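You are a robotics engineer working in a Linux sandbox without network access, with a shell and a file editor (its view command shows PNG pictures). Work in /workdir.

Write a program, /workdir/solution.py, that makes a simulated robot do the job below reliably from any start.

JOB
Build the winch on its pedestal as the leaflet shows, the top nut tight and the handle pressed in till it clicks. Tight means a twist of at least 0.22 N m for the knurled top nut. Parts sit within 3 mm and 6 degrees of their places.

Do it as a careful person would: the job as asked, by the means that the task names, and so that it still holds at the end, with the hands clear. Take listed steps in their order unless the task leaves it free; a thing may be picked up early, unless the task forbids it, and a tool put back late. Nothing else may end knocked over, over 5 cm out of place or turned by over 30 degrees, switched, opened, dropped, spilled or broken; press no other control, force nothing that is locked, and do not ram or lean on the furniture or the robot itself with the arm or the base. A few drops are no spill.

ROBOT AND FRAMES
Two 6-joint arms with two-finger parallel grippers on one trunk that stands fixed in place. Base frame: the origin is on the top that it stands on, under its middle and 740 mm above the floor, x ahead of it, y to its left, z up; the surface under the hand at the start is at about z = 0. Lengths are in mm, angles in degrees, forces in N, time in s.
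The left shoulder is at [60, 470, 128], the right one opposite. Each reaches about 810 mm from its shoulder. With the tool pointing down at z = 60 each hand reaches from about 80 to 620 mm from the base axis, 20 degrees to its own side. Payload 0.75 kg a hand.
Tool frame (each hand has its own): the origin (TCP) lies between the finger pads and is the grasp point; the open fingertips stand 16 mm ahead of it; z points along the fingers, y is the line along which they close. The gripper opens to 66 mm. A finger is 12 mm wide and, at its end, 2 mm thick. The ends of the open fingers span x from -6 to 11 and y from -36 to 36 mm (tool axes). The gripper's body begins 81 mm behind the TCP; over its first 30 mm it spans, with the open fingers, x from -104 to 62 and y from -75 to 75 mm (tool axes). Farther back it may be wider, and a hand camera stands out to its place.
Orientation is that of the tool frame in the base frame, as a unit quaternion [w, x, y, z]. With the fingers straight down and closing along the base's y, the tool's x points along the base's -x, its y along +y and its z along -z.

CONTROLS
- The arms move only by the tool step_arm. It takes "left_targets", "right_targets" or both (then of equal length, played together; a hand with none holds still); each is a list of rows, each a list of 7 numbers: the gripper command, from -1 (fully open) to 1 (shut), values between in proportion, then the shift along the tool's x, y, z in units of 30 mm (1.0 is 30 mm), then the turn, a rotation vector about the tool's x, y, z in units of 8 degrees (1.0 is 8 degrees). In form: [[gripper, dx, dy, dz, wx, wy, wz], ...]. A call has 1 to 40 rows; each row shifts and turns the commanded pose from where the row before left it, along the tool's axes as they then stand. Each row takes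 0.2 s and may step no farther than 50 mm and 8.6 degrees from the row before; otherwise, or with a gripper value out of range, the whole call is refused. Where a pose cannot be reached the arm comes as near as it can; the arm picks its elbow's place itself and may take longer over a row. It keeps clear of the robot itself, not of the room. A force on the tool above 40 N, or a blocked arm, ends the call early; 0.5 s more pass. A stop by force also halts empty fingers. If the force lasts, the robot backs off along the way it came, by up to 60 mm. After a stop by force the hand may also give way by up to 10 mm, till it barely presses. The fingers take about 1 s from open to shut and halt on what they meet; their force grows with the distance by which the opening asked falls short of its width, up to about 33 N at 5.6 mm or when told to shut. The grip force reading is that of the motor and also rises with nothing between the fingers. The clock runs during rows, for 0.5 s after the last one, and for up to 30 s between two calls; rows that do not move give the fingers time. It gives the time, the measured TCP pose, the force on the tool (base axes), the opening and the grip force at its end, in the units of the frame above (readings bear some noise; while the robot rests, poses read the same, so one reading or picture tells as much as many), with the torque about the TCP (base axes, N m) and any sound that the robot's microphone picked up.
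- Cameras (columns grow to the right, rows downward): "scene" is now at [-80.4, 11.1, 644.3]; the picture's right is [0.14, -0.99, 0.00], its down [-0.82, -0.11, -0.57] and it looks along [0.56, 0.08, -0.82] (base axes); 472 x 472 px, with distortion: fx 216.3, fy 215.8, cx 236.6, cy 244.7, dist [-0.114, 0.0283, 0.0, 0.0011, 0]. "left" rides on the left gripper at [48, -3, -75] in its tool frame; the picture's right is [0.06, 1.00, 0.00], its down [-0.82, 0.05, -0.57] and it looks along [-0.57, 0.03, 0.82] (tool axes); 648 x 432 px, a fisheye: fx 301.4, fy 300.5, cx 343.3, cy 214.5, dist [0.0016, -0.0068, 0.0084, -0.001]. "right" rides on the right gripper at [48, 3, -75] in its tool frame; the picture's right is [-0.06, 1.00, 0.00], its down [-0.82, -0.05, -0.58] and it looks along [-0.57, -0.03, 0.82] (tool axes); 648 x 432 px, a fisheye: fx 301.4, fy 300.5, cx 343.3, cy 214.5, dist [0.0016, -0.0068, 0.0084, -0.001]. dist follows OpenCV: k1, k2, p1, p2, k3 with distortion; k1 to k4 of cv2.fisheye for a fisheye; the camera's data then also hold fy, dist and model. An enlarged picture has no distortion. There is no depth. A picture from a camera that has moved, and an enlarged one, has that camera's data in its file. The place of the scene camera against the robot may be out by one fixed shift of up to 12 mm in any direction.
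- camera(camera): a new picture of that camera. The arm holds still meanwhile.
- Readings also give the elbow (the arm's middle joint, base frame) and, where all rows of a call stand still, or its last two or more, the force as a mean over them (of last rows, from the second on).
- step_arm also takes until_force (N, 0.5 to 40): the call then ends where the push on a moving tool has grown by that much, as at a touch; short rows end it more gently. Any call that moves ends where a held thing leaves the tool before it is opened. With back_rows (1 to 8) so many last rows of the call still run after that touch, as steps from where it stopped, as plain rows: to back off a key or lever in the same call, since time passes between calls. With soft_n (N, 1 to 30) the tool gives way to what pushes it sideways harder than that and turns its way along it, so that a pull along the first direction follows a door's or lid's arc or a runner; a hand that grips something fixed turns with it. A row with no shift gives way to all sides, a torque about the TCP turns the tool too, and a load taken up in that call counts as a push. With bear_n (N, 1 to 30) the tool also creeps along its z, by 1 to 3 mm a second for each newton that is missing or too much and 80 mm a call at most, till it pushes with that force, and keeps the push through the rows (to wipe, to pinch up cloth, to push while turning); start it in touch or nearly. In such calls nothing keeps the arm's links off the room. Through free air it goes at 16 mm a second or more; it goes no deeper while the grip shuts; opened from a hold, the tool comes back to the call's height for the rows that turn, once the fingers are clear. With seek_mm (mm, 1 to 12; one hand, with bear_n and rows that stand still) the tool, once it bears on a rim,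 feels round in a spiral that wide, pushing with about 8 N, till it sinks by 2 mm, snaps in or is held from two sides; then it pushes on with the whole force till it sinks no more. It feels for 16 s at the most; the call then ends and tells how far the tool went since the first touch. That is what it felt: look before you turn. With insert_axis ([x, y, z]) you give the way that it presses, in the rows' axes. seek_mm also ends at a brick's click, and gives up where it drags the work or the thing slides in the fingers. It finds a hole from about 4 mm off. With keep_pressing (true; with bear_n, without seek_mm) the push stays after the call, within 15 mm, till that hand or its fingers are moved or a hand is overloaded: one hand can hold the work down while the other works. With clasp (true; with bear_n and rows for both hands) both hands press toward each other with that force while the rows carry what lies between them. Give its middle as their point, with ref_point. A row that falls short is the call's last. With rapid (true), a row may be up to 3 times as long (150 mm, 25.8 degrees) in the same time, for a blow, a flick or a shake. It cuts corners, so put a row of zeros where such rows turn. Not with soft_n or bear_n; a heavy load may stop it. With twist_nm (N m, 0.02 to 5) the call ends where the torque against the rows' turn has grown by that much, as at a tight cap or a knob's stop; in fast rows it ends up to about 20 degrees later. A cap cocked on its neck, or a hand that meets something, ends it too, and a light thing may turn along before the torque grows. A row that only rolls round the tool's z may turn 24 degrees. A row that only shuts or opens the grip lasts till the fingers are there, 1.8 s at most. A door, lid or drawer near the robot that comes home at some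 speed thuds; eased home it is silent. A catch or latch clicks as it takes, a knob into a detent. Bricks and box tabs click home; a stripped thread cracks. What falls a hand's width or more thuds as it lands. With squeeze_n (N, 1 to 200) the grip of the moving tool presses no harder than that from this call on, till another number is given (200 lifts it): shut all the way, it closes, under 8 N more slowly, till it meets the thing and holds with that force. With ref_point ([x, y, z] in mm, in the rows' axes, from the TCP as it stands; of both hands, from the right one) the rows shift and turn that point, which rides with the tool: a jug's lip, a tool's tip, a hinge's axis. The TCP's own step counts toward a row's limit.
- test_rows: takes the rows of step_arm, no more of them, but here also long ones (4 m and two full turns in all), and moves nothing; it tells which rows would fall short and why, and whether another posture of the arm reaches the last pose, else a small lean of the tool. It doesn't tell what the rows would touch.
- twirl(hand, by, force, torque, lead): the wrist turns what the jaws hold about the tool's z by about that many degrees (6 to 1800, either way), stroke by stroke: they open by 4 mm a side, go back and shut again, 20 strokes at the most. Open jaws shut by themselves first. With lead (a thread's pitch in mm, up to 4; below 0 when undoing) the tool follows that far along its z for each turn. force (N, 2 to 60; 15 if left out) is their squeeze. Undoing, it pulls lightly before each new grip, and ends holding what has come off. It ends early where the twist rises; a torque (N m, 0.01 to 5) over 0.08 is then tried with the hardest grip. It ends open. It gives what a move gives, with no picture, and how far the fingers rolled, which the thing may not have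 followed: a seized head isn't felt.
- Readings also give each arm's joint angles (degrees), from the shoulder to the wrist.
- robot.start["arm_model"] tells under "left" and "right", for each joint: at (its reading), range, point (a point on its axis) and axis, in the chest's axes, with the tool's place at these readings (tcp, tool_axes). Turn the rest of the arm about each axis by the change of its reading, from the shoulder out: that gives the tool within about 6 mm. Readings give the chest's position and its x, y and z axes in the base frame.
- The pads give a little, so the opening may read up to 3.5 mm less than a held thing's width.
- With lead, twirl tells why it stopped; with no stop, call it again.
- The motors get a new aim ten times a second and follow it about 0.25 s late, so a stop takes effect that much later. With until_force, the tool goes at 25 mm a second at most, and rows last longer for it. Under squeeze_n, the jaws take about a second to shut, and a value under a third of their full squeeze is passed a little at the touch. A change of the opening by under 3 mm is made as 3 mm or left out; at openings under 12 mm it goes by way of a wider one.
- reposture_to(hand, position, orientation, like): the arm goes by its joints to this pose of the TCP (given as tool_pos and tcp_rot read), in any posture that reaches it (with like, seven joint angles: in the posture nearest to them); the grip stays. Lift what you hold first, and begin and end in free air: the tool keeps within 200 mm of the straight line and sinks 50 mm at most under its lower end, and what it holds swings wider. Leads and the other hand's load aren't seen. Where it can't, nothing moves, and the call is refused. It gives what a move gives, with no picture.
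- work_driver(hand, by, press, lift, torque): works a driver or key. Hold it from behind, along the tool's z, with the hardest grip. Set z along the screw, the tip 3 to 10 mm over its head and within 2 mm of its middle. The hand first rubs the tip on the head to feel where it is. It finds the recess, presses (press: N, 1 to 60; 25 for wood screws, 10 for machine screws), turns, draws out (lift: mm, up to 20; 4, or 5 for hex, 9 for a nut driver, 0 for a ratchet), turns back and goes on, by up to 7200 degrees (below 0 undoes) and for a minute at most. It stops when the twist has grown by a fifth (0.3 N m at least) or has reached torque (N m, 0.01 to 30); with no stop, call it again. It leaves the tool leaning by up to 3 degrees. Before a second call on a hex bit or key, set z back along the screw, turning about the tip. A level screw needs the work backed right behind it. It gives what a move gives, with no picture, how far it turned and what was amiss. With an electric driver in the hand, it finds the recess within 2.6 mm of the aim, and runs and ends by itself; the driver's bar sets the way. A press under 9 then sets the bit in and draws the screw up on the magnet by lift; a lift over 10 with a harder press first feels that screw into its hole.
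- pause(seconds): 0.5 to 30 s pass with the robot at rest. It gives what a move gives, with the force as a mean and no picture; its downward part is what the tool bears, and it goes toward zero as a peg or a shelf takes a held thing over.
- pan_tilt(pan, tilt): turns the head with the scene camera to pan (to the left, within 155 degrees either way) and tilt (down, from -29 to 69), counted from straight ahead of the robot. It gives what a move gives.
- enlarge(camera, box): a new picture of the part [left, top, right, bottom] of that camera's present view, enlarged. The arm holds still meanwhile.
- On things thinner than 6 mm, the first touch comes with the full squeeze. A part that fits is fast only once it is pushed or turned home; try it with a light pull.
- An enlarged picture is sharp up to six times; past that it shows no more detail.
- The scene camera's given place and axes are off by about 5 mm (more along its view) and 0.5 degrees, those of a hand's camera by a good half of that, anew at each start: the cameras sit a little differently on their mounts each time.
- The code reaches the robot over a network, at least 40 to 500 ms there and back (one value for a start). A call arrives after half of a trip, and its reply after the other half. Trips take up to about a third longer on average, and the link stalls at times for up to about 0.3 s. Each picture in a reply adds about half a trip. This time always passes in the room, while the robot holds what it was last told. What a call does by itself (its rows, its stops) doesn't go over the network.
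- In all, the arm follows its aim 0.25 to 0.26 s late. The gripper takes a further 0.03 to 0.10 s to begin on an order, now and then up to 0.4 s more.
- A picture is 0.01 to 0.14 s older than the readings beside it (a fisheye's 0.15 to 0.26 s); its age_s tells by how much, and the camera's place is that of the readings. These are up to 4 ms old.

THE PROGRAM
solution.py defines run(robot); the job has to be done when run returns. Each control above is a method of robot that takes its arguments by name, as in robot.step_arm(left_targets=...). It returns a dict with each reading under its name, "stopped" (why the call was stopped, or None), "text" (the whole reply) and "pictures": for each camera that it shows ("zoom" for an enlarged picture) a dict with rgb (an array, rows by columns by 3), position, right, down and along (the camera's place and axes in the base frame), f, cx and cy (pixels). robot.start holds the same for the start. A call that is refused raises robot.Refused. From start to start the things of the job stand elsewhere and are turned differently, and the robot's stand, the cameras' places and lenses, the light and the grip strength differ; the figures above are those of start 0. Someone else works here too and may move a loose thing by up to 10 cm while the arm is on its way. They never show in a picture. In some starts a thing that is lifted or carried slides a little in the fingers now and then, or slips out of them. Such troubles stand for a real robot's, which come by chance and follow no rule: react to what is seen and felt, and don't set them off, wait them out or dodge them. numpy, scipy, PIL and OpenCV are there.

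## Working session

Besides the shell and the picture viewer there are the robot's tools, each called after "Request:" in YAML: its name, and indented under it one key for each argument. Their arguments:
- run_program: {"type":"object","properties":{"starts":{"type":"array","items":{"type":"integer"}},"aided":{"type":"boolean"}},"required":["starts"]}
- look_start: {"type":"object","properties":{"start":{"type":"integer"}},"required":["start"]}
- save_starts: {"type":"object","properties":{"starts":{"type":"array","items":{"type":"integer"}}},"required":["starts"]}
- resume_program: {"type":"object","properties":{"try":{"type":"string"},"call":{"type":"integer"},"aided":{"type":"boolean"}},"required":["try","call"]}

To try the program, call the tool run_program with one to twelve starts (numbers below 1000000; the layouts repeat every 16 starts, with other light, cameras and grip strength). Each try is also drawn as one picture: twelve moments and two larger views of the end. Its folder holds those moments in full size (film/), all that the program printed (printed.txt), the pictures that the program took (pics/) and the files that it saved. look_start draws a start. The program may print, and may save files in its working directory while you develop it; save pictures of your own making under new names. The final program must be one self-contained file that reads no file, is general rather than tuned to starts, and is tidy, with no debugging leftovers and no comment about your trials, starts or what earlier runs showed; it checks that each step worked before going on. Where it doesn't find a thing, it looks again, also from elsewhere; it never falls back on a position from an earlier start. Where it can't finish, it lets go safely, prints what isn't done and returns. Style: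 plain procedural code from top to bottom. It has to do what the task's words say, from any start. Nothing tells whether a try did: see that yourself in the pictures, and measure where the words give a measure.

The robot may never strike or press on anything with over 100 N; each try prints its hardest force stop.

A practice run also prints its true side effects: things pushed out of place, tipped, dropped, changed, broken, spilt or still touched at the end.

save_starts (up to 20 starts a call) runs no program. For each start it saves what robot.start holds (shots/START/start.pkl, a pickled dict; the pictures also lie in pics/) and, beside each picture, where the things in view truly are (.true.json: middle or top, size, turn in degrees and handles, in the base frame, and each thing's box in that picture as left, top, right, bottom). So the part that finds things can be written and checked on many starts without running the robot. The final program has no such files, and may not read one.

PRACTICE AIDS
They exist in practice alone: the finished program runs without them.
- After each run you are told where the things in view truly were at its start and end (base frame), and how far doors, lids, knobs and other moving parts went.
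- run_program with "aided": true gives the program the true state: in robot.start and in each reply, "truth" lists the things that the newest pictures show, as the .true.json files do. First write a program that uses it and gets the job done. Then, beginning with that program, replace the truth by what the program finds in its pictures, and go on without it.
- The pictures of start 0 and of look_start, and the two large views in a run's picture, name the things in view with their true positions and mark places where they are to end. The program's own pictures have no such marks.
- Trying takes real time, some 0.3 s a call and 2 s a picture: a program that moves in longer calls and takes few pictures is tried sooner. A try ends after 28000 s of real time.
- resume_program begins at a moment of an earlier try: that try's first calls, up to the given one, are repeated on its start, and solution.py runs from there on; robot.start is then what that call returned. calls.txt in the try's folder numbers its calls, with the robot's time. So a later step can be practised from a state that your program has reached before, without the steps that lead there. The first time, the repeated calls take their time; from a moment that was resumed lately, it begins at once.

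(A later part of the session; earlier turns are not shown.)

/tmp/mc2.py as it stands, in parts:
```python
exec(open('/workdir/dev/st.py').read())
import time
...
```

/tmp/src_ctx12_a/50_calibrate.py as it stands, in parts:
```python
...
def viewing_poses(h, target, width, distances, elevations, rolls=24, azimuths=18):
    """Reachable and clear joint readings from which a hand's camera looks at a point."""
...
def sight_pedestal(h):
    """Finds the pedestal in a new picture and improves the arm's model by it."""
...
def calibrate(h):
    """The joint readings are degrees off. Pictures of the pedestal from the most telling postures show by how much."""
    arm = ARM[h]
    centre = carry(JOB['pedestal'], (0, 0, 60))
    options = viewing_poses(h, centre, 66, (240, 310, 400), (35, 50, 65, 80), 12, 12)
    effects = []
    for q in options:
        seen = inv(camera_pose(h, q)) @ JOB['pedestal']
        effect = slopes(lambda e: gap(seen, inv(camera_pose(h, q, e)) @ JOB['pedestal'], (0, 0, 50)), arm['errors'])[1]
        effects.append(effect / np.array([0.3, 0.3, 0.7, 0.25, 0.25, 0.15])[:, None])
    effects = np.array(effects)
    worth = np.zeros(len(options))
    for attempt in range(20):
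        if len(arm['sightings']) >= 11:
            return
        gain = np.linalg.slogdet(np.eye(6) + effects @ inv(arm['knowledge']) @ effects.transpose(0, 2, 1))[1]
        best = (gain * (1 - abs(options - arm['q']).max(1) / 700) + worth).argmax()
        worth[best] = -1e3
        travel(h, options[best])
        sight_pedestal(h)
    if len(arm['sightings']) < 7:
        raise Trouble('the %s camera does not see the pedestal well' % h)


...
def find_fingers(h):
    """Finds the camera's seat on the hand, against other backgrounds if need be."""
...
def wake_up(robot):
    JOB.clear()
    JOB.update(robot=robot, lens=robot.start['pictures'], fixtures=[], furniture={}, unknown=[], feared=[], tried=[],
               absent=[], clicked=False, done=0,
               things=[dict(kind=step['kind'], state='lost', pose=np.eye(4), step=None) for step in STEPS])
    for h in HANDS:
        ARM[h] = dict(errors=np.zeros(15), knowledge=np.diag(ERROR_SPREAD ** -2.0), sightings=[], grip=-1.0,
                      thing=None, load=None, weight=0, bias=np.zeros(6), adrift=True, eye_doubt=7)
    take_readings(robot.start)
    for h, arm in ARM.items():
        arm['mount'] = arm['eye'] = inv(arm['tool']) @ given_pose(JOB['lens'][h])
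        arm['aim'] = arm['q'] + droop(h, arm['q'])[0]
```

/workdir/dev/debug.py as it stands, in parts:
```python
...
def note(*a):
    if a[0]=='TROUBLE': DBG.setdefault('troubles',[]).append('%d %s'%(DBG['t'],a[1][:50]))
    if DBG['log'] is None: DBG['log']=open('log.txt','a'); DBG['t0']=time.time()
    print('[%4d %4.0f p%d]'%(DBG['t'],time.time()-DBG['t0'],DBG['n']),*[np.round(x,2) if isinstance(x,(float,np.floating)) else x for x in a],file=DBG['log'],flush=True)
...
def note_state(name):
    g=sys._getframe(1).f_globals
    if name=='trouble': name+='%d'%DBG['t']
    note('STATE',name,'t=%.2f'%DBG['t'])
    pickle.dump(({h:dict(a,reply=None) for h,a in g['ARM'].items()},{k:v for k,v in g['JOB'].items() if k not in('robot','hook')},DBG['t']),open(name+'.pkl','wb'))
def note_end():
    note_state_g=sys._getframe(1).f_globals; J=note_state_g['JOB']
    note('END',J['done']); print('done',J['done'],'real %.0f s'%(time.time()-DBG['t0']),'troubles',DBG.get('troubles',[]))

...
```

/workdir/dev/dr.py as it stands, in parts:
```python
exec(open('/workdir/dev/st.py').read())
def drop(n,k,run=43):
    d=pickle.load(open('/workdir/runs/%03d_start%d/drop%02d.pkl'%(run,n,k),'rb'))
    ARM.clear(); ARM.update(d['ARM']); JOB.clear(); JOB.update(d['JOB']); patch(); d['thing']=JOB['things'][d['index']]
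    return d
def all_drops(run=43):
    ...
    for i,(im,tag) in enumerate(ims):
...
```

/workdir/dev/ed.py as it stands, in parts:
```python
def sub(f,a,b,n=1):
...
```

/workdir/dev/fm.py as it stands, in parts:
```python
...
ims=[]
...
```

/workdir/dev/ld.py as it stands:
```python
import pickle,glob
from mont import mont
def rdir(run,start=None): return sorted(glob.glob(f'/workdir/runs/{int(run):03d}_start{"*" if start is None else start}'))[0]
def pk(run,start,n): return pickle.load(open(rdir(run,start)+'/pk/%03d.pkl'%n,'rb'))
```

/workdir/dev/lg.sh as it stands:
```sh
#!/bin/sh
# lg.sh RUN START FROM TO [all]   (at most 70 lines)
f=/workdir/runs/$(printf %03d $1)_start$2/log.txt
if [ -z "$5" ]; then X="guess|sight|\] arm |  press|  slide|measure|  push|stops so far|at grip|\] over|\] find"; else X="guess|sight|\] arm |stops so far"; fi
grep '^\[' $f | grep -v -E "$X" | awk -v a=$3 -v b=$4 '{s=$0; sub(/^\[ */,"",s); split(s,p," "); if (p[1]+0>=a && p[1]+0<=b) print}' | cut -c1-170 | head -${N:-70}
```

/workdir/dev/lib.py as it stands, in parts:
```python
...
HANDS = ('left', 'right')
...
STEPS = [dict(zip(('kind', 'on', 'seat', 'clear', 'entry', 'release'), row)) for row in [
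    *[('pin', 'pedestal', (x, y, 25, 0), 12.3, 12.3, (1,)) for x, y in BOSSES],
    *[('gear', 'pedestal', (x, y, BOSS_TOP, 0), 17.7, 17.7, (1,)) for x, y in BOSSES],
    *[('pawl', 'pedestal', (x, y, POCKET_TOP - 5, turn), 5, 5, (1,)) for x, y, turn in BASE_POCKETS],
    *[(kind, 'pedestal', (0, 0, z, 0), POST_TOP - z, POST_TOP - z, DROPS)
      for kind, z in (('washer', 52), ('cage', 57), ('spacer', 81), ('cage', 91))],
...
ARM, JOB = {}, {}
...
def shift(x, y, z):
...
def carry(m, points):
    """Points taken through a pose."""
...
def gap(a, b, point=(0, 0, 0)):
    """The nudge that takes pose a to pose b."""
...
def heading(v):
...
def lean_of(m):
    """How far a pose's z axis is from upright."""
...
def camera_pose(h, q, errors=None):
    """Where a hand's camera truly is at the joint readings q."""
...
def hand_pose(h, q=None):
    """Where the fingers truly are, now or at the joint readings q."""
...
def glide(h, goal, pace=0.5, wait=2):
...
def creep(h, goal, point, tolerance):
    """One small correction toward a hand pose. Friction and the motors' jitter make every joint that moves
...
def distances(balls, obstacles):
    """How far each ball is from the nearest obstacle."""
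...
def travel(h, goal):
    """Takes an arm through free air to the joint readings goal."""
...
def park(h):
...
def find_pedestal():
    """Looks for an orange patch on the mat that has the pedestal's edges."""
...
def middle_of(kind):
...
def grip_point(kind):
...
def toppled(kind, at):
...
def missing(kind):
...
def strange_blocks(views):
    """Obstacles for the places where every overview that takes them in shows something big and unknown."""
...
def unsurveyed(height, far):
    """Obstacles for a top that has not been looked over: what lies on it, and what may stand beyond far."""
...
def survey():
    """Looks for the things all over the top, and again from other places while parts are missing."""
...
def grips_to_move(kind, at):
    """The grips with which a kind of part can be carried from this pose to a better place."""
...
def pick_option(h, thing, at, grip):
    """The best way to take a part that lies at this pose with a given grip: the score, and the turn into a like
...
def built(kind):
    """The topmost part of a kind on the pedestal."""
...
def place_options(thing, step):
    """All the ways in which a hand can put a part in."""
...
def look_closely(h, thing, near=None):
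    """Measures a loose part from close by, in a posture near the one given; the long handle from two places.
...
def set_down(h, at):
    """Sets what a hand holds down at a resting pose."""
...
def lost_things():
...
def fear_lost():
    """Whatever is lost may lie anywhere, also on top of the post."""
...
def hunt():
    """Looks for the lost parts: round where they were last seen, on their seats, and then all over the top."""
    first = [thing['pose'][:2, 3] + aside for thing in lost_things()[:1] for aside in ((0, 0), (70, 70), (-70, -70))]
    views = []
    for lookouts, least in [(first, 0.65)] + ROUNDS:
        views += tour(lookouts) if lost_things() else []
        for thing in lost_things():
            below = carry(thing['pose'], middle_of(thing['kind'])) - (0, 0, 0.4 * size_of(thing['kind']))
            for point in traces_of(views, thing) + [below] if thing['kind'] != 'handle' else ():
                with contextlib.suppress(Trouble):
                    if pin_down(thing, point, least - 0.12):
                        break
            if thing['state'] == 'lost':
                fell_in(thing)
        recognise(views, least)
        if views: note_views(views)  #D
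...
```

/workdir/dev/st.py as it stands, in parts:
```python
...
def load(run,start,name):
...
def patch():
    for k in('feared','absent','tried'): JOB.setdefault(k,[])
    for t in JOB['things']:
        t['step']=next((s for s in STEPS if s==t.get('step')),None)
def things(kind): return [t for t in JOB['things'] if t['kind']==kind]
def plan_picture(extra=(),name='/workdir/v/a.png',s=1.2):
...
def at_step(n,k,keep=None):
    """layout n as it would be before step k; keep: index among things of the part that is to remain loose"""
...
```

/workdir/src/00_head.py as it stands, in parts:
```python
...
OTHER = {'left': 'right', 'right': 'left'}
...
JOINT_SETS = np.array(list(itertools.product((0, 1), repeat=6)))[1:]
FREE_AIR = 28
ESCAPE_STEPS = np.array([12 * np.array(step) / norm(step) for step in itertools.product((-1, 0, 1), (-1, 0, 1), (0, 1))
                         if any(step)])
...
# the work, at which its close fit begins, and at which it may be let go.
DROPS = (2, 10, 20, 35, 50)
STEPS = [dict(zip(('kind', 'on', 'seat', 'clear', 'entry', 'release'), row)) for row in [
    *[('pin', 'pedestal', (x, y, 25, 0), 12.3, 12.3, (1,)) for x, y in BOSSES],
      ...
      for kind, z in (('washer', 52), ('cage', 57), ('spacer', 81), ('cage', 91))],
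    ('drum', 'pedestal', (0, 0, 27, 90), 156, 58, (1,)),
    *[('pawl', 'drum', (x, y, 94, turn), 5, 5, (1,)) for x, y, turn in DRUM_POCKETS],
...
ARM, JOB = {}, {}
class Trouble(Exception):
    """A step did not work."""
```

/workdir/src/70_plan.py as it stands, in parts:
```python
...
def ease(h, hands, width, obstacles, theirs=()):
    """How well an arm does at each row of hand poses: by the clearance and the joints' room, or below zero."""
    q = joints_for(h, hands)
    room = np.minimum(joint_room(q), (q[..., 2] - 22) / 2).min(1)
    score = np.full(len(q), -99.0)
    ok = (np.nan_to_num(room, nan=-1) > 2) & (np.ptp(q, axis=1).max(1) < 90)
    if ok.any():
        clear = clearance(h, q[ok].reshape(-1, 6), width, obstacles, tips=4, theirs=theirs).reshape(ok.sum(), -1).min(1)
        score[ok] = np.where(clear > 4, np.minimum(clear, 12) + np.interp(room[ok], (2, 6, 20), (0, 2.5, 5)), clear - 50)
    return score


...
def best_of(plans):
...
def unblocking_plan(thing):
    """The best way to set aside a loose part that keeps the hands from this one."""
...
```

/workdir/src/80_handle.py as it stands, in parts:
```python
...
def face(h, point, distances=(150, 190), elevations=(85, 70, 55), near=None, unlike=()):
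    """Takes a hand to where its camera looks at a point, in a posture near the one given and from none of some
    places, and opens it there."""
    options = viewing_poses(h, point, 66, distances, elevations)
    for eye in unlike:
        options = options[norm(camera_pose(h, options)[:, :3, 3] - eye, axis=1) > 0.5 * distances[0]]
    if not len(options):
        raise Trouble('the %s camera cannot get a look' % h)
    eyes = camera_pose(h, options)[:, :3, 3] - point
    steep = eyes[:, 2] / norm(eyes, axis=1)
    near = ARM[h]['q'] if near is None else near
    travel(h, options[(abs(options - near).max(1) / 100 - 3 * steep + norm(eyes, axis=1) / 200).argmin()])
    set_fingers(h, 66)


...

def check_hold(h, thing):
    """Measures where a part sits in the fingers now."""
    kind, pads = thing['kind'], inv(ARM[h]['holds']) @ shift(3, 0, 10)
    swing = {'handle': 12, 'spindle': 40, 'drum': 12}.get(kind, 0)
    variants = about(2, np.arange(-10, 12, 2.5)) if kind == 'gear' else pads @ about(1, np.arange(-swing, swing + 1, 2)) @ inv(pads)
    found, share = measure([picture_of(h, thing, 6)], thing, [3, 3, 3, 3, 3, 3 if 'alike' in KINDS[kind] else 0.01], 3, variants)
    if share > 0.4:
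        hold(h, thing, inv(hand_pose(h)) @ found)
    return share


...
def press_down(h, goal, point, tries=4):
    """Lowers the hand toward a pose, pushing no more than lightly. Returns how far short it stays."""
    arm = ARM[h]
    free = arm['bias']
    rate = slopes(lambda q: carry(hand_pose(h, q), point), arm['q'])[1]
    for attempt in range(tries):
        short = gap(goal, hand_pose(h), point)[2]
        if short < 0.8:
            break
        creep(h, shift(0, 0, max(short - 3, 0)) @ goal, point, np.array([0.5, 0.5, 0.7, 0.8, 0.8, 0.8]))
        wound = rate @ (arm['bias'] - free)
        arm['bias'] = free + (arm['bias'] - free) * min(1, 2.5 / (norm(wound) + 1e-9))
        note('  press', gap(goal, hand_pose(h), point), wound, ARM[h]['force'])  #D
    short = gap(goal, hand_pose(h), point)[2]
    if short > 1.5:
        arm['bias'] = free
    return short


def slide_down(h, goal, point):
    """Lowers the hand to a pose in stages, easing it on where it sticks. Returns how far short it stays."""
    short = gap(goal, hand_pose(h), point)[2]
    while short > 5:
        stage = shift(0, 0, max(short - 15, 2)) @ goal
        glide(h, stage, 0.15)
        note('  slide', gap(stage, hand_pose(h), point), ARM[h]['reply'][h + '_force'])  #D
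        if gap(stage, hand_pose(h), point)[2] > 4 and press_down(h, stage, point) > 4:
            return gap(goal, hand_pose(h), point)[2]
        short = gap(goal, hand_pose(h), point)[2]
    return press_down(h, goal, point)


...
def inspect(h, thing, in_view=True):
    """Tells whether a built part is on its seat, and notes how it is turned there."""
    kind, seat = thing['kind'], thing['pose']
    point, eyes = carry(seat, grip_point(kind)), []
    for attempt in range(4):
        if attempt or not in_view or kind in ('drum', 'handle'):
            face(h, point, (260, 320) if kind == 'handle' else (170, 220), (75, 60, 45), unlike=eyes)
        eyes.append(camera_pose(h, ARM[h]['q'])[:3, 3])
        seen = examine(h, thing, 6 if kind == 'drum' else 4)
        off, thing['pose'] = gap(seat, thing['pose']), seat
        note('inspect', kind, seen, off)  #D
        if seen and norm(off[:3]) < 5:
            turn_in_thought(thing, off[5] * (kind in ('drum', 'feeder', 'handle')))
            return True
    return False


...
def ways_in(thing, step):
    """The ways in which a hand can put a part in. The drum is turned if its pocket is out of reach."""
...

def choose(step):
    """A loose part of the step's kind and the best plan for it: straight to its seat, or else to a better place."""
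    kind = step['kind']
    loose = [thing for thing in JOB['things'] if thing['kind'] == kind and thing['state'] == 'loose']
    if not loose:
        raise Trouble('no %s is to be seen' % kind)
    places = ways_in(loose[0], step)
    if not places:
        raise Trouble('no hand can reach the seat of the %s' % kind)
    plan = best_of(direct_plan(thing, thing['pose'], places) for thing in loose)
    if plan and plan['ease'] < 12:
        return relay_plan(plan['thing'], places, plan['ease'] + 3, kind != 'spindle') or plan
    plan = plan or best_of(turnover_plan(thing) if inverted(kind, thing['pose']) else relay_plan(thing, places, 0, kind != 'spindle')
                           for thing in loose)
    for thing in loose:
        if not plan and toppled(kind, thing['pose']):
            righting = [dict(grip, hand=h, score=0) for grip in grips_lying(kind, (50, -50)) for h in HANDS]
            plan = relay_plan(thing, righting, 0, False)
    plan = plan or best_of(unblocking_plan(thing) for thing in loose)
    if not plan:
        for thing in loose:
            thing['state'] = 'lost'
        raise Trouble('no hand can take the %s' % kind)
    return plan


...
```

```bash
cd /workdir; cat > /tmp/s4.py <<'E'
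exec(open('/workdir/dev/pd.py').read())
load(47,40,'trouble320'); th=things('feeder')[0]; th['state']='loose'; JOB['feared']=[]
print(th['pose'][:3,3],heading(th['pose'][:,0]),JOB['pedestal'][:3,3], len(JOB['unknown']))
for h in HANDS:
  for g in grips_to_move('feeder',th['pose']):
    s,_=pick_option(h,th,th['pose'],g)
    if s>-52: print(h,lean_of(g['grip']).round(),heading(g['grip'][:,1]).round(),round(s,1))
plan_picture()
E
OMP_NUM_THREADS=1 python /tmp/s4.py | head -40
```

```text
[482.37  28.68  -0.5 ] 13.30978999739972 [371.27  90.68   0.  ] 11
left 170.0 -115.0 -49.7
left 170.0 40.0 -46.6
left 160.0 140.0 -47.7
left 160.0 -40.0 -47.5
left 160.0 90.0 -51.8
left 160.0 40.0 -50.8
left 150.0 -90.0 -50.5
left 150.0 140.0 -47.0
left 150.0 -40.0 -47.2
left 140.0 140.0 -46.8
left 140.0 -40.0 -46.9
left 135.0 140.0 -46.7
left 135.0 -40.0 -46.7
left 130.0 140.0 -50.0
left 130.0 -40.0 -46.6
left 120.0 -40.0 -46.5
right 150.0 -90.0 -50.5
```

View /workdir/v/a.png

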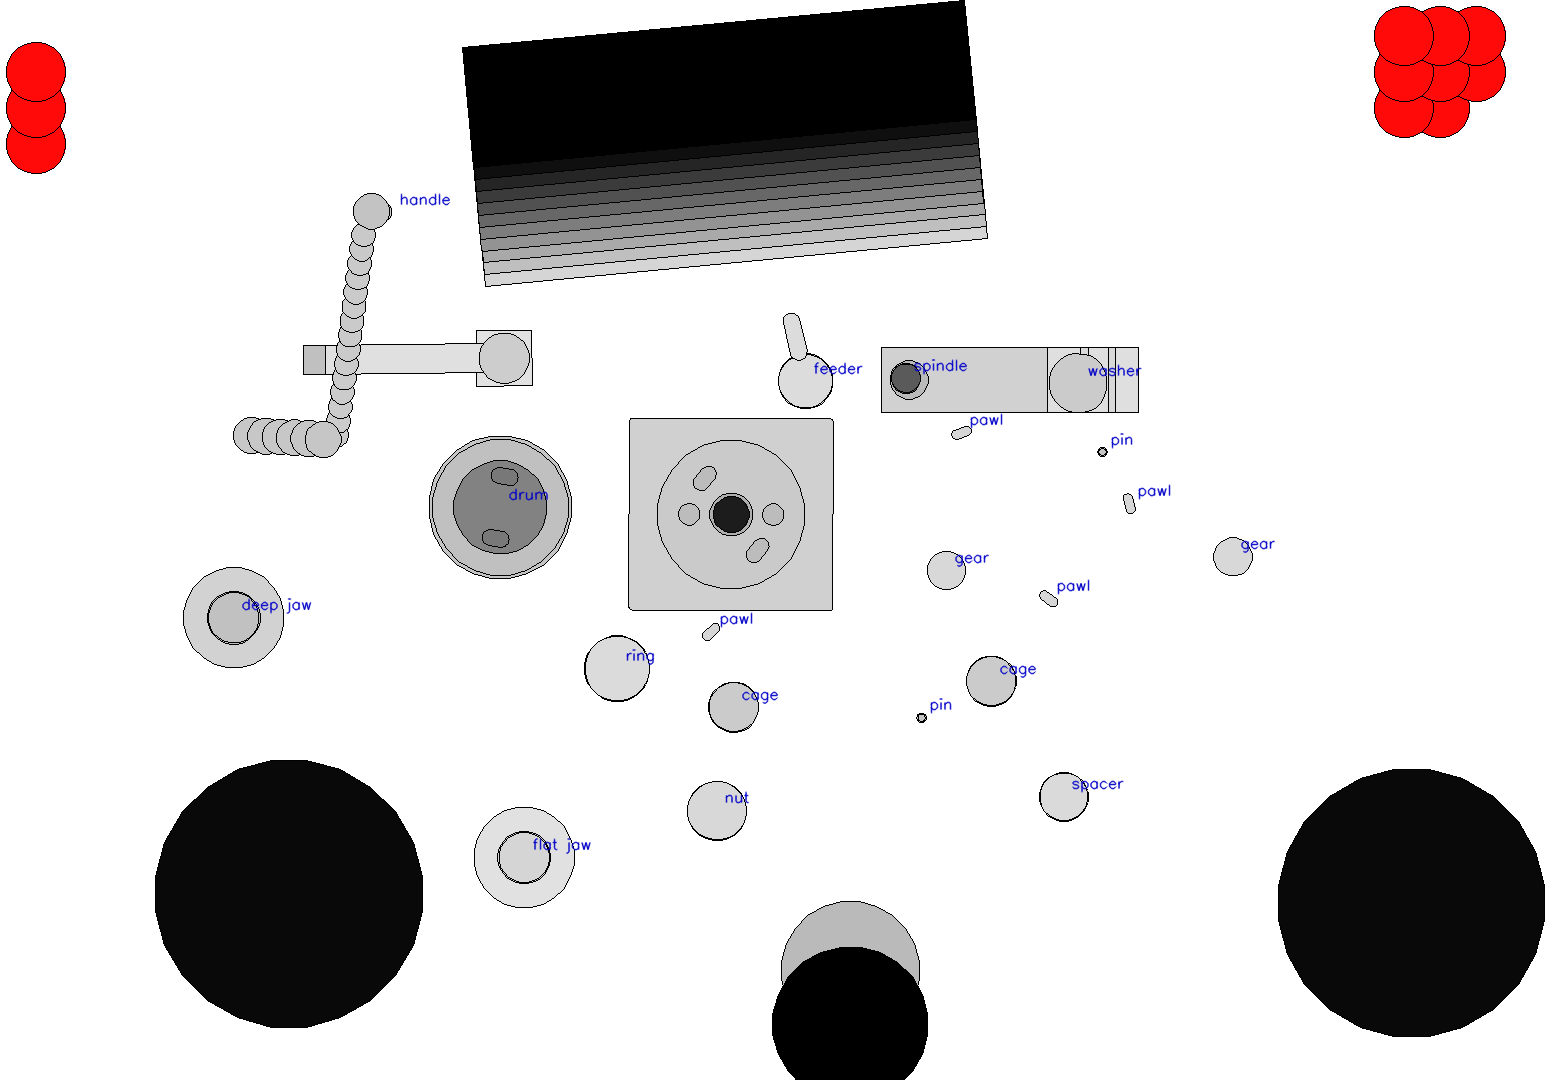

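```bash
cd /workdir; dev/lg.sh 47 46 779 800 all | cut -c1-150; dev/lg.sh 47 40 6067 6560 all | grep -v "measure" | cut -c1-150; python dev/fm.py 47 46 224; cp v/a.png v/b.png; python dev/fm.py 47 40 2054 2055 2056 2059 2064 2067
```

```text
[ 779 1284 p224] at grip 8 [ 0.03  0.65  0.19 -0.02  0.1  -0.1 ]
[ 780 1285 p224] gripped spindle 24.5 30.0 [ 0.43  0.84  0.42  0.05  0.02 -0.21]
[ 796 1292 p225] measure spindle [ -0.7    0.77   3.17 -24.34 -23.68   0.18] 0.45 179 check_hold
[ 799 1293 p225] STOPPED right stopped in row 13 (right hand): the force on the tool passed its limit at 54 N (the readings are from after the stop); 
[ 800 1294 p225] STOPPED right stopped in row 4 (right hand): the force on the tool passed its limit at 47 N (the readings are from after the stop); t
[6067 5962 p2008] TEXT heard: thud
[6067 5962 p2008] TROUBLE the handle slipped out
[6067 5962 p2008] STATE trouble6067 t=6067.00
[6083 5973 p2020] find handle [645.84 418.13  -1.5 ] 51.81 1.02
[6083 5995 p2020] PLAN handle [647.01 406.4  -10.78] left lean -60 score 92.7 {} [ 230.51 -240.51]
[6111 6001 p2021] closely handle 0 [ 0.  0.  0.  0. -0. -0.]
[6115 6005 p2022] closely handle 0.28 [ -1.11  11.98 -28.67  11.17 -10.94  -7.9 ]
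[6122 6010 p2023] closely handle 0.29 [-4.05  5.11 12.07 19.01 -6.37 -1.21]
[6122 6010 p2023] TROUBLE the handle is not where it was
[6122 6010 p2023] STATE trouble6122 t=6122.70
[6142 6024 p2035] find handle [639.01 419.23  23.  ] 97.7 0.87
[6142 6040 p2035] PLAN handle [640.33 404.42  25.01] left lean 45 score 76.5 {} [ 230.51 -240.51]
[6168 6046 p2036] closely handle 0 [ 0.  0.  0. -0.  0. -0.]
```

View /workdir/v/a.png

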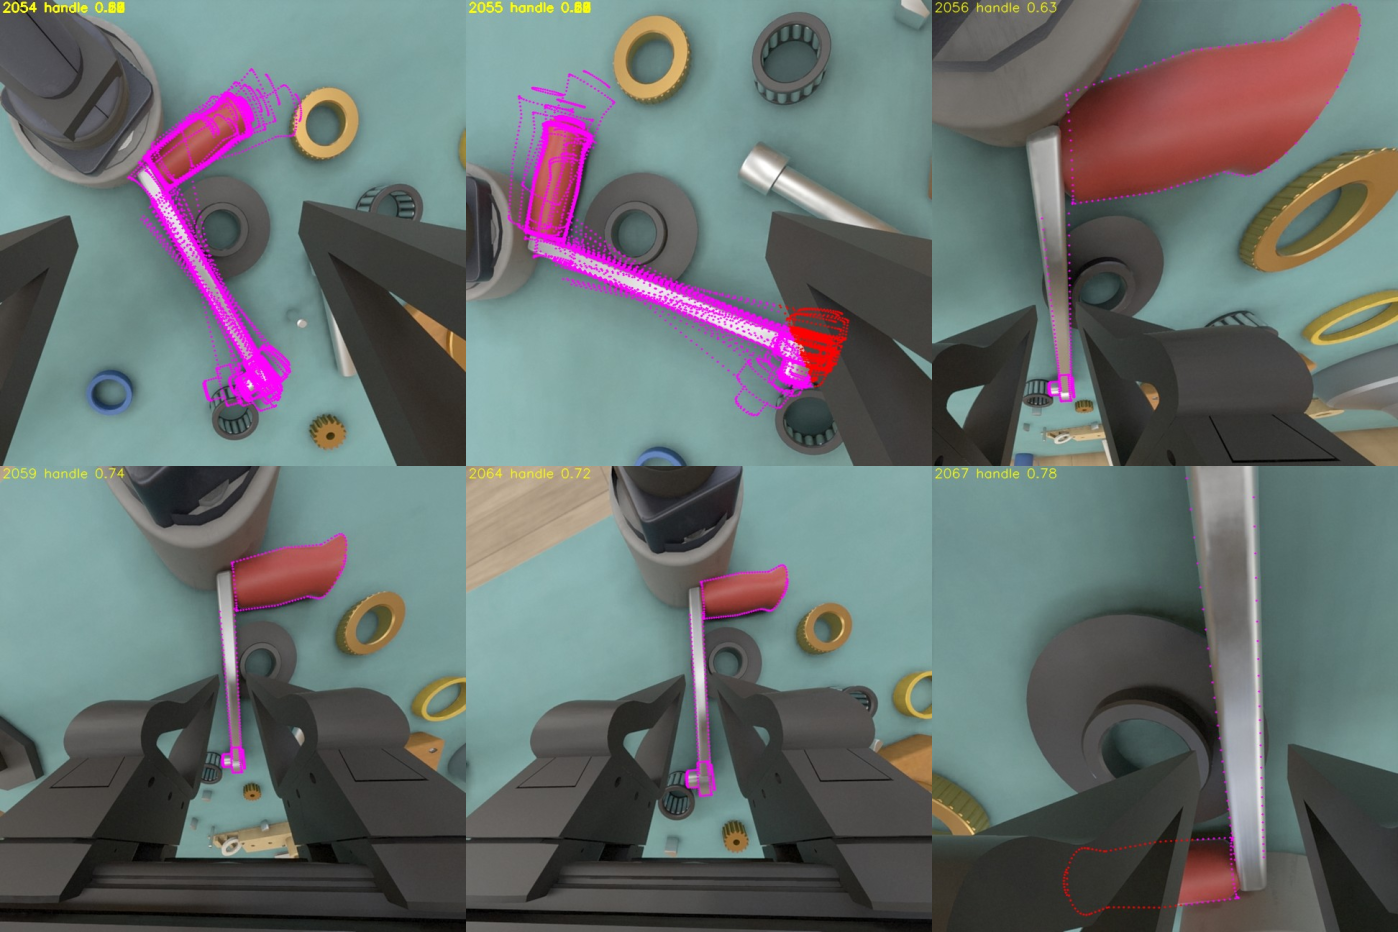

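```bash
cd /workdir; cp -r src /tmp/src_ctx13_a; python - <<'E'
import sys; sys.path.insert(0,'dev')
from ed import *
# face: fall back on farther looks
sub('src/80_handle.py','''    options = viewing_poses(h, point, 66, distances, elevations)
    for eye in unlike:
        options = options[norm(camera_pose(h, options)[:, :3, 3] - eye, axis=1) > 0.5 * distances[0]]
    if not len(options):
        raise Trouble('the %s camera cannot get a look' % h)
''','''    for farther in (0, 80):
        options = viewing_poses(h, point, 66, np.add(distances, farther), elevations)
        for eye in unlike:
            options = options[norm(camera_pose(h, options)[:, :3, 3] - eye, axis=1) > 0.5 * distances[0]]
        if len(options):
            break
    else:
        raise Trouble('the %s camera cannot get a look' % h)
''')
sub('src/80_handle.py','''        if attempt or not in_view or kind in ('drum', 'handle'):
            face(h, point, (260, 320) if kind == 'handle' else (170, 220), (75, 60, 45), unlike=eyes)
''','''        try:
            if attempt or not in_view or kind in ('drum', 'handle'):
                face(h, point, (260, 320) if kind == 'handle' else (170, 220), (75, 60, 45), unlike=eyes)
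        except Trouble:
            continue
''')
sub('src/80_handle.py','''        creep(h, shift(0, 0, max(short - 3, 0)) @ goal, point, np.array([0.5, 0.5, 0.7, 0.8, 0.8, 0.8]))
        wound''','''        if creep(h, shift(0, 0, max(short - 3, 0)) @ goal, point, np.array([0.5, 0.5, 0.7, 0.8, 0.8, 0.8])):
            break
        wound''')
sub('src/80_handle.py','''        glide(h, stage, 0.15)
        note('  slide', gap(stage, hand_pose(h), point), ARM[h]['reply'][h + '_force'])  #D
        if gap(stage, hand_pose(h), point)[2] > 4 and press_down(h, stage, point) > 4:
''','''        stopped = glide(h, stage, 0.15)
        note('  slide', gap(stage, hand_pose(h), point), ARM[h]['reply'][h + '_force'])  #D
        if stopped or gap(stage, hand_pose(h), point)[2] > 4 and press_down(h, stage, point) > 4:
''')
sub('src/80_handle.py','''    check_hold(h, thing)
    goal, foot, over''','''    if not toppled(thing['kind'], at):
        check_hold(h, thing)
    goal, foot, over''')
sub('src/80_handle.py','''def choose(step):
    """A loose part of the step's kind and the best plan for it: straight to its seat, or else to a better place."""
    kind = step['kind']
    loose = [thing for thing in JOB['things'] if thing['kind'] == kind and thing['state'] == 'loose']
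    if not loose:
        raise Trouble('no %s is to be seen' % kind)
    places = ways_in(loose[0], step)
    if not places:
        raise Trouble('no hand can reach the seat of the %s' % kind)
    plan = best_of''','''def plan_for(loose, places):
    """The best plan for one of some like parts: straight to its seat, or else to a better place."""
    kind = loose[0]['kind']
    plan = best_of''')
sub('src/80_handle.py','''    plan = plan or best_of(unblocking_plan(thing) for thing in loose)
    if not plan:
        for thing in loose:
            thing['state'] = 'lost'
        raise Trouble('no hand can take the %s' % kind)
    return plan
''','''    return plan or best_of(unblocking_plan(thing) for thing in loose)


def choose(step):
    """A plan for a loose part of the step's kind, with less room round the hand if need be."""
    kind, JOB['margin'] = step['kind'], MARGINS[0]
    loose = [thing for thing in JOB['things'] if thing['kind'] == kind and thing['state'] == 'loose']
    if not loose:
        raise Trouble('no %s is to be seen' % kind)
    places = ways_in(loose[0], step)
    if not places:
        raise Trouble('no hand can reach the seat of the %s' % kind)
    for margin in MARGINS:
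        JOB['margin'] = margin
        plan = plan_for(loose, places)
        if plan:
            return plan
    for thing in loose:
        thing['state'] = 'lost'
    raise Trouble('no hand can take the %s' % kind)
''')
sub('src/70_plan.py',"score[ok] = np.where(clear > 4, np.minimum(clear, 12)","score[ok] = np.where(clear > JOB['margin'], np.minimum(clear, 12)")
sub('src/00_head.py',"FREE_AIR = 28\n","FREE_AIR, MARGINS = 28, (4, 2.5, 1)\n")
sub('src/50_calibrate.py',"absent=[], clicked=False, done=0,","absent=[], margin=MARGINS[0], clicked=False, done=0,")
sub('src/50_calibrate.py',"""        travel(h, options[best])
        sight_pedestal(h)
""","""        with contextlib.suppress(Trouble):
            travel(h, options[best])
            sight_pedestal(h)
""")
sub('dev/st.py',"    for k in('feared'","    JOB.setdefault('margin',4)\n    for k in('feared'")
E
python build.py; cat /tmp/mc2.py
```

```text
2628 lines
exec(open('/workdir/dev/st.py').read())
import time
lib.note=lambda *a:None
rng=np.random.default_rng(int(sys.argv[1])); t0=time.time(); N=0
while time.time()-t0<float(sys.argv[2]):
    n=int(rng.integers(16)); k=int(rng.choice([0,0,1,2,4,5,6,7,8,11,14,17,18])); step=STEPS[k]; kind=step['kind']
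    at_step(n,k); th=[t for t in things(kind) if t['state']=='loose']; t=th[rng.integers(len(th))]
    for o in th: o['state']='lost'
    lying=kind in('pin','spindle') or kind in('pawl','cage') and rng.random()<.5
    rest=about(2,rng.uniform(0,360))@about(0,90*lying); rest=grounded(kind,rest@shift(*-middle_of(kind)))
    P=JOB['pedestal'][:2,3]; p=P+(t['pose'][:2,3]-P)*rng.random()+rng.normal(size=2)*60; b=part_balls(kind); O=[x[:6]+[2e4] for x in all_obstacles(t)]
    def gapof(at): return distances(np.insert(carry(shift(0,0,1e4)@at,b[:,:3]),3,b[:,3],axis=1),O).min()
    at=shift(*p,0)@rest
    if gapof(at)<3: continue
    d=about(2,rng.uniform(0,360))[:2,0]
    for i in range(200):
        if gapof(shift(*d,0)@at)<0: break
        at=shift(*d,0)@at
    else: continue
    if lying and rng.random()<.7:
        for i in range(60):
            o=shift(*d*1.0+rng.normal(size=2)*.3,0)@nudged(at,[0,0,0,0,0,rng.normal()*5],middle_of(kind))
            if gapof(o)>0: at=o
    t.update(pose=at,state='loose'); N+=1
    if step['on']=='drum' and not place_options(t,step): step=STEPS[23-k]
    t1=time.time()
    try:
        for i in range(4):
            p=choose(step)
            if 'relay' not in p: break
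            if p['thing'] is not t: print('   moved',p['thing']['kind'],'for',kind)
            p['thing']['pose']=p['relay']
        else: raise Trouble('endless')
    except Trouble as e:
        print(N,n,k,kind,lying,carry(at,middle_of(kind))[:2].round(),(carry(at,middle_of(kind))[:2]-P).round(),str(e),i,len(takings_of(t)),'%.0f s'%(time.time()-t1),flush=True)
        pickle.dump((n,k,JOB['things'].index(t) if 0 else [x is t for x in JOB['things']].index(True),at),open('/tmp/mcf_%s_%d.pkl'%(sys.argv[1],N),'wb'))
    except Exception as e: print(N,n,k,kind,repr(e)[:60],flush=True)
print('total',N)
```

```bash
cd /workdir; cat > /tmp/mc3.py <<'E'
exec(open('/workdir/dev/st.py').read())
import time
lib.note=lambda *a:None
for f in sorted(glob.glob('/tmp/mcf_1_*.pkl')):
    n,k,i,at=pickle.load(open(f,'rb')); step=STEPS[k]; kind=step['kind']; at_step(n,k); t=JOB['things'][i]
    for o in things(kind):
        if o['state']=='loose': o['state']='lost'
    t.update(pose=at,state='loose')
    if step['on']=='drum' and not place_options(t,step): step=STEPS[23-k]
    t1=time.time()
    try: p=choose(step); r='margin %s ease %.1f lean %.0f'%(JOB['margin'],p['ease'],180-lean_of(at@p['spin']@p['grip']))
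    except Trouble as e: r=str(e)
    print(f[-8:],kind,lean_of(at).round(),(carry(at,middle_of(kind))-JOB['pedestal'][:3,3])[:2].round(),heading(at[:,0 if lean_of(at)<45 else 2]).round(),r,'%.0f s'%(time.time()-t1),flush=True)
E
OMP_NUM_THREADS=1 python /tmp/mc3.py
```

```text
_104.pkl pin 90.0 [ 87. -51.] 103.0 margin 1 ease 4.4 lean 10 15 s
_119.pkl pawl 0.0 [-56. -92.] -141.0 no hand can take the pawl 4 s
_135.pkl pawl 0.0 [  92. -147.] 119.0 no hand can take the pawl 10 s
_145.pkl pin 90.0 [241. -47.] 53.0 margin 2.5 ease 5.0 lean 33 12 s
1_15.pkl pin 90.0 [214.  47.] -73.0 margin 2.5 ease 0.1 lean 49 11 s
_163.pkl pawl 90.0 [-91.  52.] 53.0 margin 2.5 ease 4.1 lean 30 23 s
_166.pkl pin 90.0 [87.  2.] 103.0 margin 1 ease 5.8 lean 0 21 s
_173.pkl pawl 90.0 [-29. -96.] 137.0 margin 2.5 ease 7.7 lean 30 21 s
_174.pkl pawl 0.0 [ -3. -94.] -102.0 margin 2.5 ease 6.5 lean 20 4 s
1_19.pkl gear 0.0 [ 146. -158.] 101.0 margin 2.5 ease 8.1 lean 10 3 s
1_20.pkl pawl 0.0 [  93. -155.] 151.0 no hand can take the pawl 6 s
_1_3.pkl pawl 90.0 [ 28. -96.] -143.0 no hand can take the pawl 11 s
1_36.pkl pawl 0.0 [-35. -94.] -80.0 margin 2.5 ease 7.7 lean 50 6 s
1_48.pkl pawl 0.0 [-298.  -35.] -165.0 no hand can take the pawl 3 s
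1_62.pkl pawl 90.0 [ 91. -75.] -35.0 margin 2.5 ease 5.2 lean 0 19 s
1_65.pkl pawl 0.0 [-86.  34.] 105.0 margin 1 ease 6.7 lean 40 5 s
1_68.pkl pawl 0.0 [-89. -14.] -166.0 margin 2.5 ease 6.4 lean 20 4 s
1_72.pkl pin 90.0 [ 154. -162.] -64.0 margin 2.5 ease 7.4 lean 30 9 s
1_73.pkl pawl 0.0 [-87.  13.] -52.0 margin 2.5 ease 5.0 lean 20 3 s
1_78.pkl pin 90.0 [227. 169.] -10.0 margin 2.5 ease 7.1 lean 30 7 s
1_86.pkl pawl 0.0 [-54. -91.] -162.0 margin 1 ease 6.7 lean 40 5 s
```

```bash
cd /workdir; cat > src/90_run.py <<'E'
# ---------------------------------------------------------------- the job

def clear_hands():
    """Sets what a hand still holds back down, and draws both arms back."""
    for h in HANDS:
        if ARM[h]['thing']:
            park(OTHER[h])
            set_down(h, ARM[h]['thing']['pose'])
    for h in sorted(HANDS, key=lambda h: -hand_pose(h)[2, 3]):
        park(h)


def persist(action, *arguments):
    """Does a step. After a mishap it clears the hands, looks for what is lost and tries again in another way."""
    JOB['tried'], reasons = [], []
    while len(reasons) < 12 and sum('to be seen' in reason for reason in reasons) < 3:
        try:
            if reasons:
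                fear_lost()
                clear_hands()
                hunt()
                JOB['feared'] = []
            return action(*arguments)
        except JOB['mishaps'] as mishap:
            reasons.append(str(mishap))
            note('TROUBLE', reasons[-1], '' if isinstance(mishap, Trouble) else traceback.format_exc())  #D
            note_state('trouble')  #D
    raise Trouble(reasons[-1])


def size_up(handle):
    """The handle lies in the way till the last step, so its pose has to be known well from the first."""
    if handle['state'] == 'lost':
        raise Trouble('no handle is to be seen')
    look_closely('left' if carry(handle['pose'], grip_point('handle'))[1] > 0 else 'right', handle)


def get_ready():
    """Finds the pedestal, learns where the hands truly are, and finds the parts."""
    JOB['unknown'] = unsurveyed(190, 500)
    clear_hands()
    find_pedestal()
    JOB['unknown'] = unsurveyed(140, JOB['pedestal'][0, 3] + 190)
    for h in HANDS:
        find_fingers(h)
        calibrate(h)
        park(h)
    views = survey()
    JOB['unknown'] = strange_blocks(views) + JOB['unknown'][1:] * missing('leaflet')
    note('strange', len(JOB['unknown']), list(JOB['furniture']), [thing['kind'] for thing in lost_things()])  #D
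    persist(hunt)
    persist(size_up, JOB['things'][-1])


def build():
    """Works through the leaflet's steps."""
    for step in STEPS[JOB['done']:]:
        kind = step['kind']
        note_state('step%02d' % JOB['done'])  #D
        if kind == 'drum':
            persist(make_way)
        if kind == 'deep jaw':
            persist(turn_to, built('drum'), DRUM_TURN)
        persist(fit_part, step)
        if kind in ('feeder', 'handle'):
            persist(turn_to, built(kind), step['seat'][3])
        if kind == 'nut':
            persist(tighten, built(kind))
        JOB['done'] += 1


def run(robot):
    wake_up(robot)
    try:
        get_ready()
        build()
    except JOB['mishaps'] as mishap:
        print('Not done: %s. Still to fit: %s.' % (mishap, ', '.join(step['kind'] for step in STEPS[JOB['done']:])))
        note('GAVE UP', traceback.format_exc())  #D
    for attempt in range(3):
        with contextlib.suppress(*JOB['mishaps']):
            clear_hands()
            break
    else:
        print('The hands could not be drawn back.')
    note_end()  #D
E
python - <<'E'
import sys; sys.path.insert(0,'dev')
from ed import *
sub('src/00_head.py',"    ('drum', 'pedestal', (0, 0, 27, 90), 156","    ('drum', 'pedestal', (0, 0, 27, DRUM_TURN), 156")
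sub('src/00_head.py',"DROPS = (2, 10, 20, 35, 50)\n","DROPS, DRUM_TURN = (2, 10, 20, 35, 50), 90\n")
sub('src/50_calibrate.py',"absent=[], margin=MARGINS[0], clicked=False, done=0,","absent=[], margin=MARGINS[0], clicked=False, done=0,\n               mishaps=(Trouble, robot.Refused, ValueError, IndexError, cv2.error),")
E
cat build.py; cat dev/debug.py | head -80; cat t/aid.py; grep -n "build(" t/*.py dev/*.py | grep -v "^dev/lib" | head; python -m pyflakes --version; python -m flake8 --version; python -m pycodestyle --version
```

```text
"""python build.py [main.py] [--final]: joins src/NN_*.py (and a test main) into solution.py"""
import sys,glob
final='--final' in sys.argv; mains=[a for a in sys.argv[1:] if not a.startswith('--')]
txt=''.join(open(f).read() for f in sorted(glob.glob('/workdir/src/[0-9]*.py')))
if final: txt=''.join(l for l in txt.splitlines(True) if not l.rstrip().endswith('#D')).rstrip()+'\n'
else:
    txt=txt.replace('from debug import *','import sys; sys.path.insert(0,"/workdir/dev")\nimport debug, importlib; importlib.reload(debug)\nfrom debug import *')
    open('/workdir/dev/lib.py','w').write(txt)
    txt+=''.join(open(m).read()+'\n' for m in mains)
open('/workdir/solution.py','w').write(txt); compile(txt,'solution.py','exec'); print(len(txt.splitlines()),'lines')
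import numpy as np, pickle, time, os, sys, cv2
np.set_printoptions(precision=2,suppress=True,linewidth=220)
DBG={'pics':[],'log':None,'t':0,'n':0,'truth':None,'calls':0,'keep':False,'fits':0}
def _sol():
    f=sys._getframe(2)
    return f.f_globals
def note(*a):
    if a[0]=='TROUBLE': DBG.setdefault('troubles',[]).append('%d %s'%(DBG['t'],a[1][:50]))
    if DBG['log'] is None: DBG['log']=open('log.txt','a'); DBG['t0']=time.time()
    print('[%4d %4.0f p%d]'%(DBG['t'],time.time()-DBG['t0'],DBG['n']),*[np.round(x,2) if isinstance(x,(float,np.floating)) else x for x in a],file=DBG['log'],flush=True)
def note_call(h,reply):
    DBG['t']=reply['time_s']; DBG['calls']+=1
    if reply['stopped']: note('STOPPED',h,reply['stopped'])
    for l in reply['text'].split('\n'):
        if l and not l.startswith(('time_s','left_','right_','chest ','head pan','left joints allow','right joints allow','stops so far','stopped in')): note('TEXT',l[:400])
def note_settle(h,k,miss):
    DBG['settle']=(k,miss)
    if DBG.get('verbose'): note('  settle',k,miss)
def note_picture(p,reply):
    p['n']=DBG['n']; DBG['n']+=1
    if reply.get('truth'): DBG['truth']=reply['truth']; p['truth']=reply['truth']
    os.makedirs('fit',exist_ok=True); cv2.imwrite('fit/%03d_raw.jpg'%p['n'],p['rgb'][:,:,::-1],[cv2.IMWRITE_JPEG_QUALITY,92])
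    if DBG['keep']:
        os.makedirs('pk',exist_ok=True); pickle.dump(p,open('pk/%03d.pkl'%p['n'],'wb'))
def note_fit(p,seen,edges_from,tag=''):
    g=sys._getframe(1).f_globals
    if not DBG.get('draw',True) or 'n' not in p: return
    E=edges_from(np.linalg.inv(seen)[:3,3],p); u=g['project'](p,g['carry'](seen,E[:,:3])); ok=g['uncovered'](p,u)
    im=p.setdefault('drawn',(255*(p['rgb']/255.)**.7).astype(np.uint8)[:,:,::-1].copy())
    for x,k in zip(u,ok):
        if np.abs(x).max()<5000: cv2.circle(im,(int(x[0]*16),int(x[1]*16)),14,(255,0,255) if k else (0,0,255),-1,cv2.LINE_AA,4)
    if 'n' not in p: return
    cv2.putText(im,'%d %s'%(p['n'],tag),(3,16),0,0.6,(0,255,255),1,cv2.LINE_AA)
    os.makedirs('fit',exist_ok=True); cv2.imwrite('fit/%03d.jpg'%p['n'],im,[cv2.IMWRITE_JPEG_QUALITY,90])
def note_plan(thing,plan):
    g=plan['grip']; lean=np.degrees(np.arctan2(g[2,0],-g[2,2]))
    note('PLAN',thing['kind'],thing['pose'][:3,3],plan['hand'],'lean %.0f score %.1f'%(lean,plan['score']),{k:float(v) for k,v in plan.items() if k in('angle','seat_spin','release')},plan['relay'][:2,3] if 'relay' in plan else '')
def note_creep(h,change,moved,bias):
    if DBG.get('verbose'): note('    creep',change,moved,bias)
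def note_views(views):
    pickle.dump(([{k:(x.round().astype(np.uint8) if k=='rgb' else x) for k,x in v.items() if k in('rgb','fingers','camera','pose','f','cx','cy')} for v in views],sys._getframe(1).f_globals['JOB']['robot'].start.get('truth')),open('views.pkl' if not os.path.exists('step00.pkl') else 'views_%d.pkl'%DBG['t'],'wb'))
def note_state(name):
    g=sys._getframe(1).f_globals
    if name=='trouble': name+='%d'%DBG['t']
    note('STATE',name,'t=%.2f'%DBG['t'])
    pickle.dump(({h:dict(a,reply=None) for h,a in g['ARM'].items()},{k:v for k,v in g['JOB'].items() if k not in('robot','hook')},DBG['t']),open(name+'.pkl','wb'))
def note_end():
    note_state_g=sys._getframe(1).f_globals; J=note_state_g['JOB']
    note('END',J['done']); print('done',J['done'],'real %.0f s'%(time.time()-DBG['t0']),'troubles',DBG.get('troubles',[]))

def note_keep(p,yes):
    if yes: os.makedirs('pk',exist_ok=True); pickle.dump({k:v for k,v in p.items() if k!='drawn'},open('pk/%03d.pkl'%p['n'],'wb'))
NAMES={'gear pin':'pin','drum washer':'washer','roller cage':'cage','stripper ring':'ring','feeder arm':'feeder','knurled top nut':'nut'}
def truth_pedestal(robot):
    tr={t['name']:t for t in robot.start['truth']}
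    ped=np.round((np.array(tr['drum washer']['centre'])+[-115,304,0]-[330,0,0])/50)*50+[330,0,0]
    JOB['pedestal']=shift(ped[0],ped[1],0); x,y=ped[:2]
    JOB['fixtures']=pedestal_blocks()+[block(x+335,y+6,5,270,0,95,215),block(-40,0,60,700),block(60,470,90,170),block(60,-470,90,170),block(300,0,5,120,0,600,800)]
    return ped
def truth_things(truth):
    JOB['things']=[]
    for t in truth:
        k=NAMES.get(t['name'],t['name'])
        if k in KINDS:
            M=shift(t['centre'][0],t['centre'][1],t['foot_top_z'][0])@about(2,t['yaw'])
            if k=='feeder': M=M@about(2,-90)@shift(-17,0,0)
            JOB['things'].append(dict(kind=k,pose=M,state='loose'))
        elif 'handle' in k: JOB['fixtures'].append(block(*t['centre'][:2],18,t['foot_top_z'][1],t['yaw'],100))
    x,y=JOB['pedestal'][:2,3]+(115,-304)
    JOB['fixtures']+=[block(x,y+114,1,17,0,27,69),block(x,y,1,6,0,27,45),block(x,y+13,1,12,0,27,3),block(x,y-10,1,12,0,27,3),block(x,y+159,16,40)]
def show_truth(robot,h,names):
    T=robot.camera(camera=h).get('truth')
    for t in T:
        if NAMES.get(t['name'],t['name']) in names and norm(np.array(t['centre'][:2])-JOB['pedestal'][:2,3])<100: note('TRUTH',t['name'],np.array(t['centre'])-JOB['pedestal'][:3,3],t['yaw'],t['tilt'],t['foot_top_z'])
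def save_state(name='state.pkl'):
    pickle.dump(({h:dict(ARM[h],reply=None) for h in HANDS},{k:v for k,v in JOB.items() if k not in('robot','hook')},DBG['t']),open(name,'wb'))
def patch():
    for k in('feared','absent','tried'): JOB.setdefault(k,[])
    for t in JOB['things']:
        t['step']=next((s for s in STEPS if s==t.get('step')),None)
def load_state(robot,path):
    A,J,_=pickle.load(open(path,'rb')); JOB.update(J,robot=robot)
    JOB.setdefault('tried',[])
    for h in HANDS: ARM[h]=dict(dict(thing=None,weight=0,bias=np.zeros(6)),**A[h])
    patch()
    if 'left_tool_pos' in robot.start: take_readings(robot.start)
def quick_start(robot,path):
    """no calibration: take it from an earlier run of the same start"""
    wake_up(robot); truth_pedestal(robot); JOB['base']=dict(kind='pedestal',pose=JOB['pedestal'],state='built')
    for h in HANDS: park(h)
    A,J,_=pickle.load(open(path,'rb')); JOB.update(J,robot=robot); JOB['fixtures']+=[block(60,470,90,170),block(60,-470,90,170)]
    for h in HANDS: ARM[h].update({k:A[h][k] for k in('errors','knowledge','sightings','eye','eye_doubt','mount')})
def refresh(robot,kind):
    """aided stand-in for re-finding"""
    for tilt,pan in ((58,0),(58,40),(58,-40)):
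        robot.pan_tilt(pan=pan,tilt=tilt)
        for t in robot.camera(camera='scene')['truth']:
            if NAMES.get(t['name'],t['name'])==kind:
                th=[x for x in JOB['things'] if x['kind']==kind and x['state']!='built'][0]
                note('REFRESH',t)
                M=shift(*t['centre'][:2],0)@about(2,t['yaw'])
                if kind=='feeder': M=M@about(2,-90)@shift(-17,0,0)
                th.update(pose=M,state='loose'); return
t/m_rec.py:16:        try: build(first); break
dev/dry.py:17:    try: build(first); clear_hands()
python3.13: No module named pyflakes
python3.13: No module named flake8
python3.13: No module named pycodestyle
```

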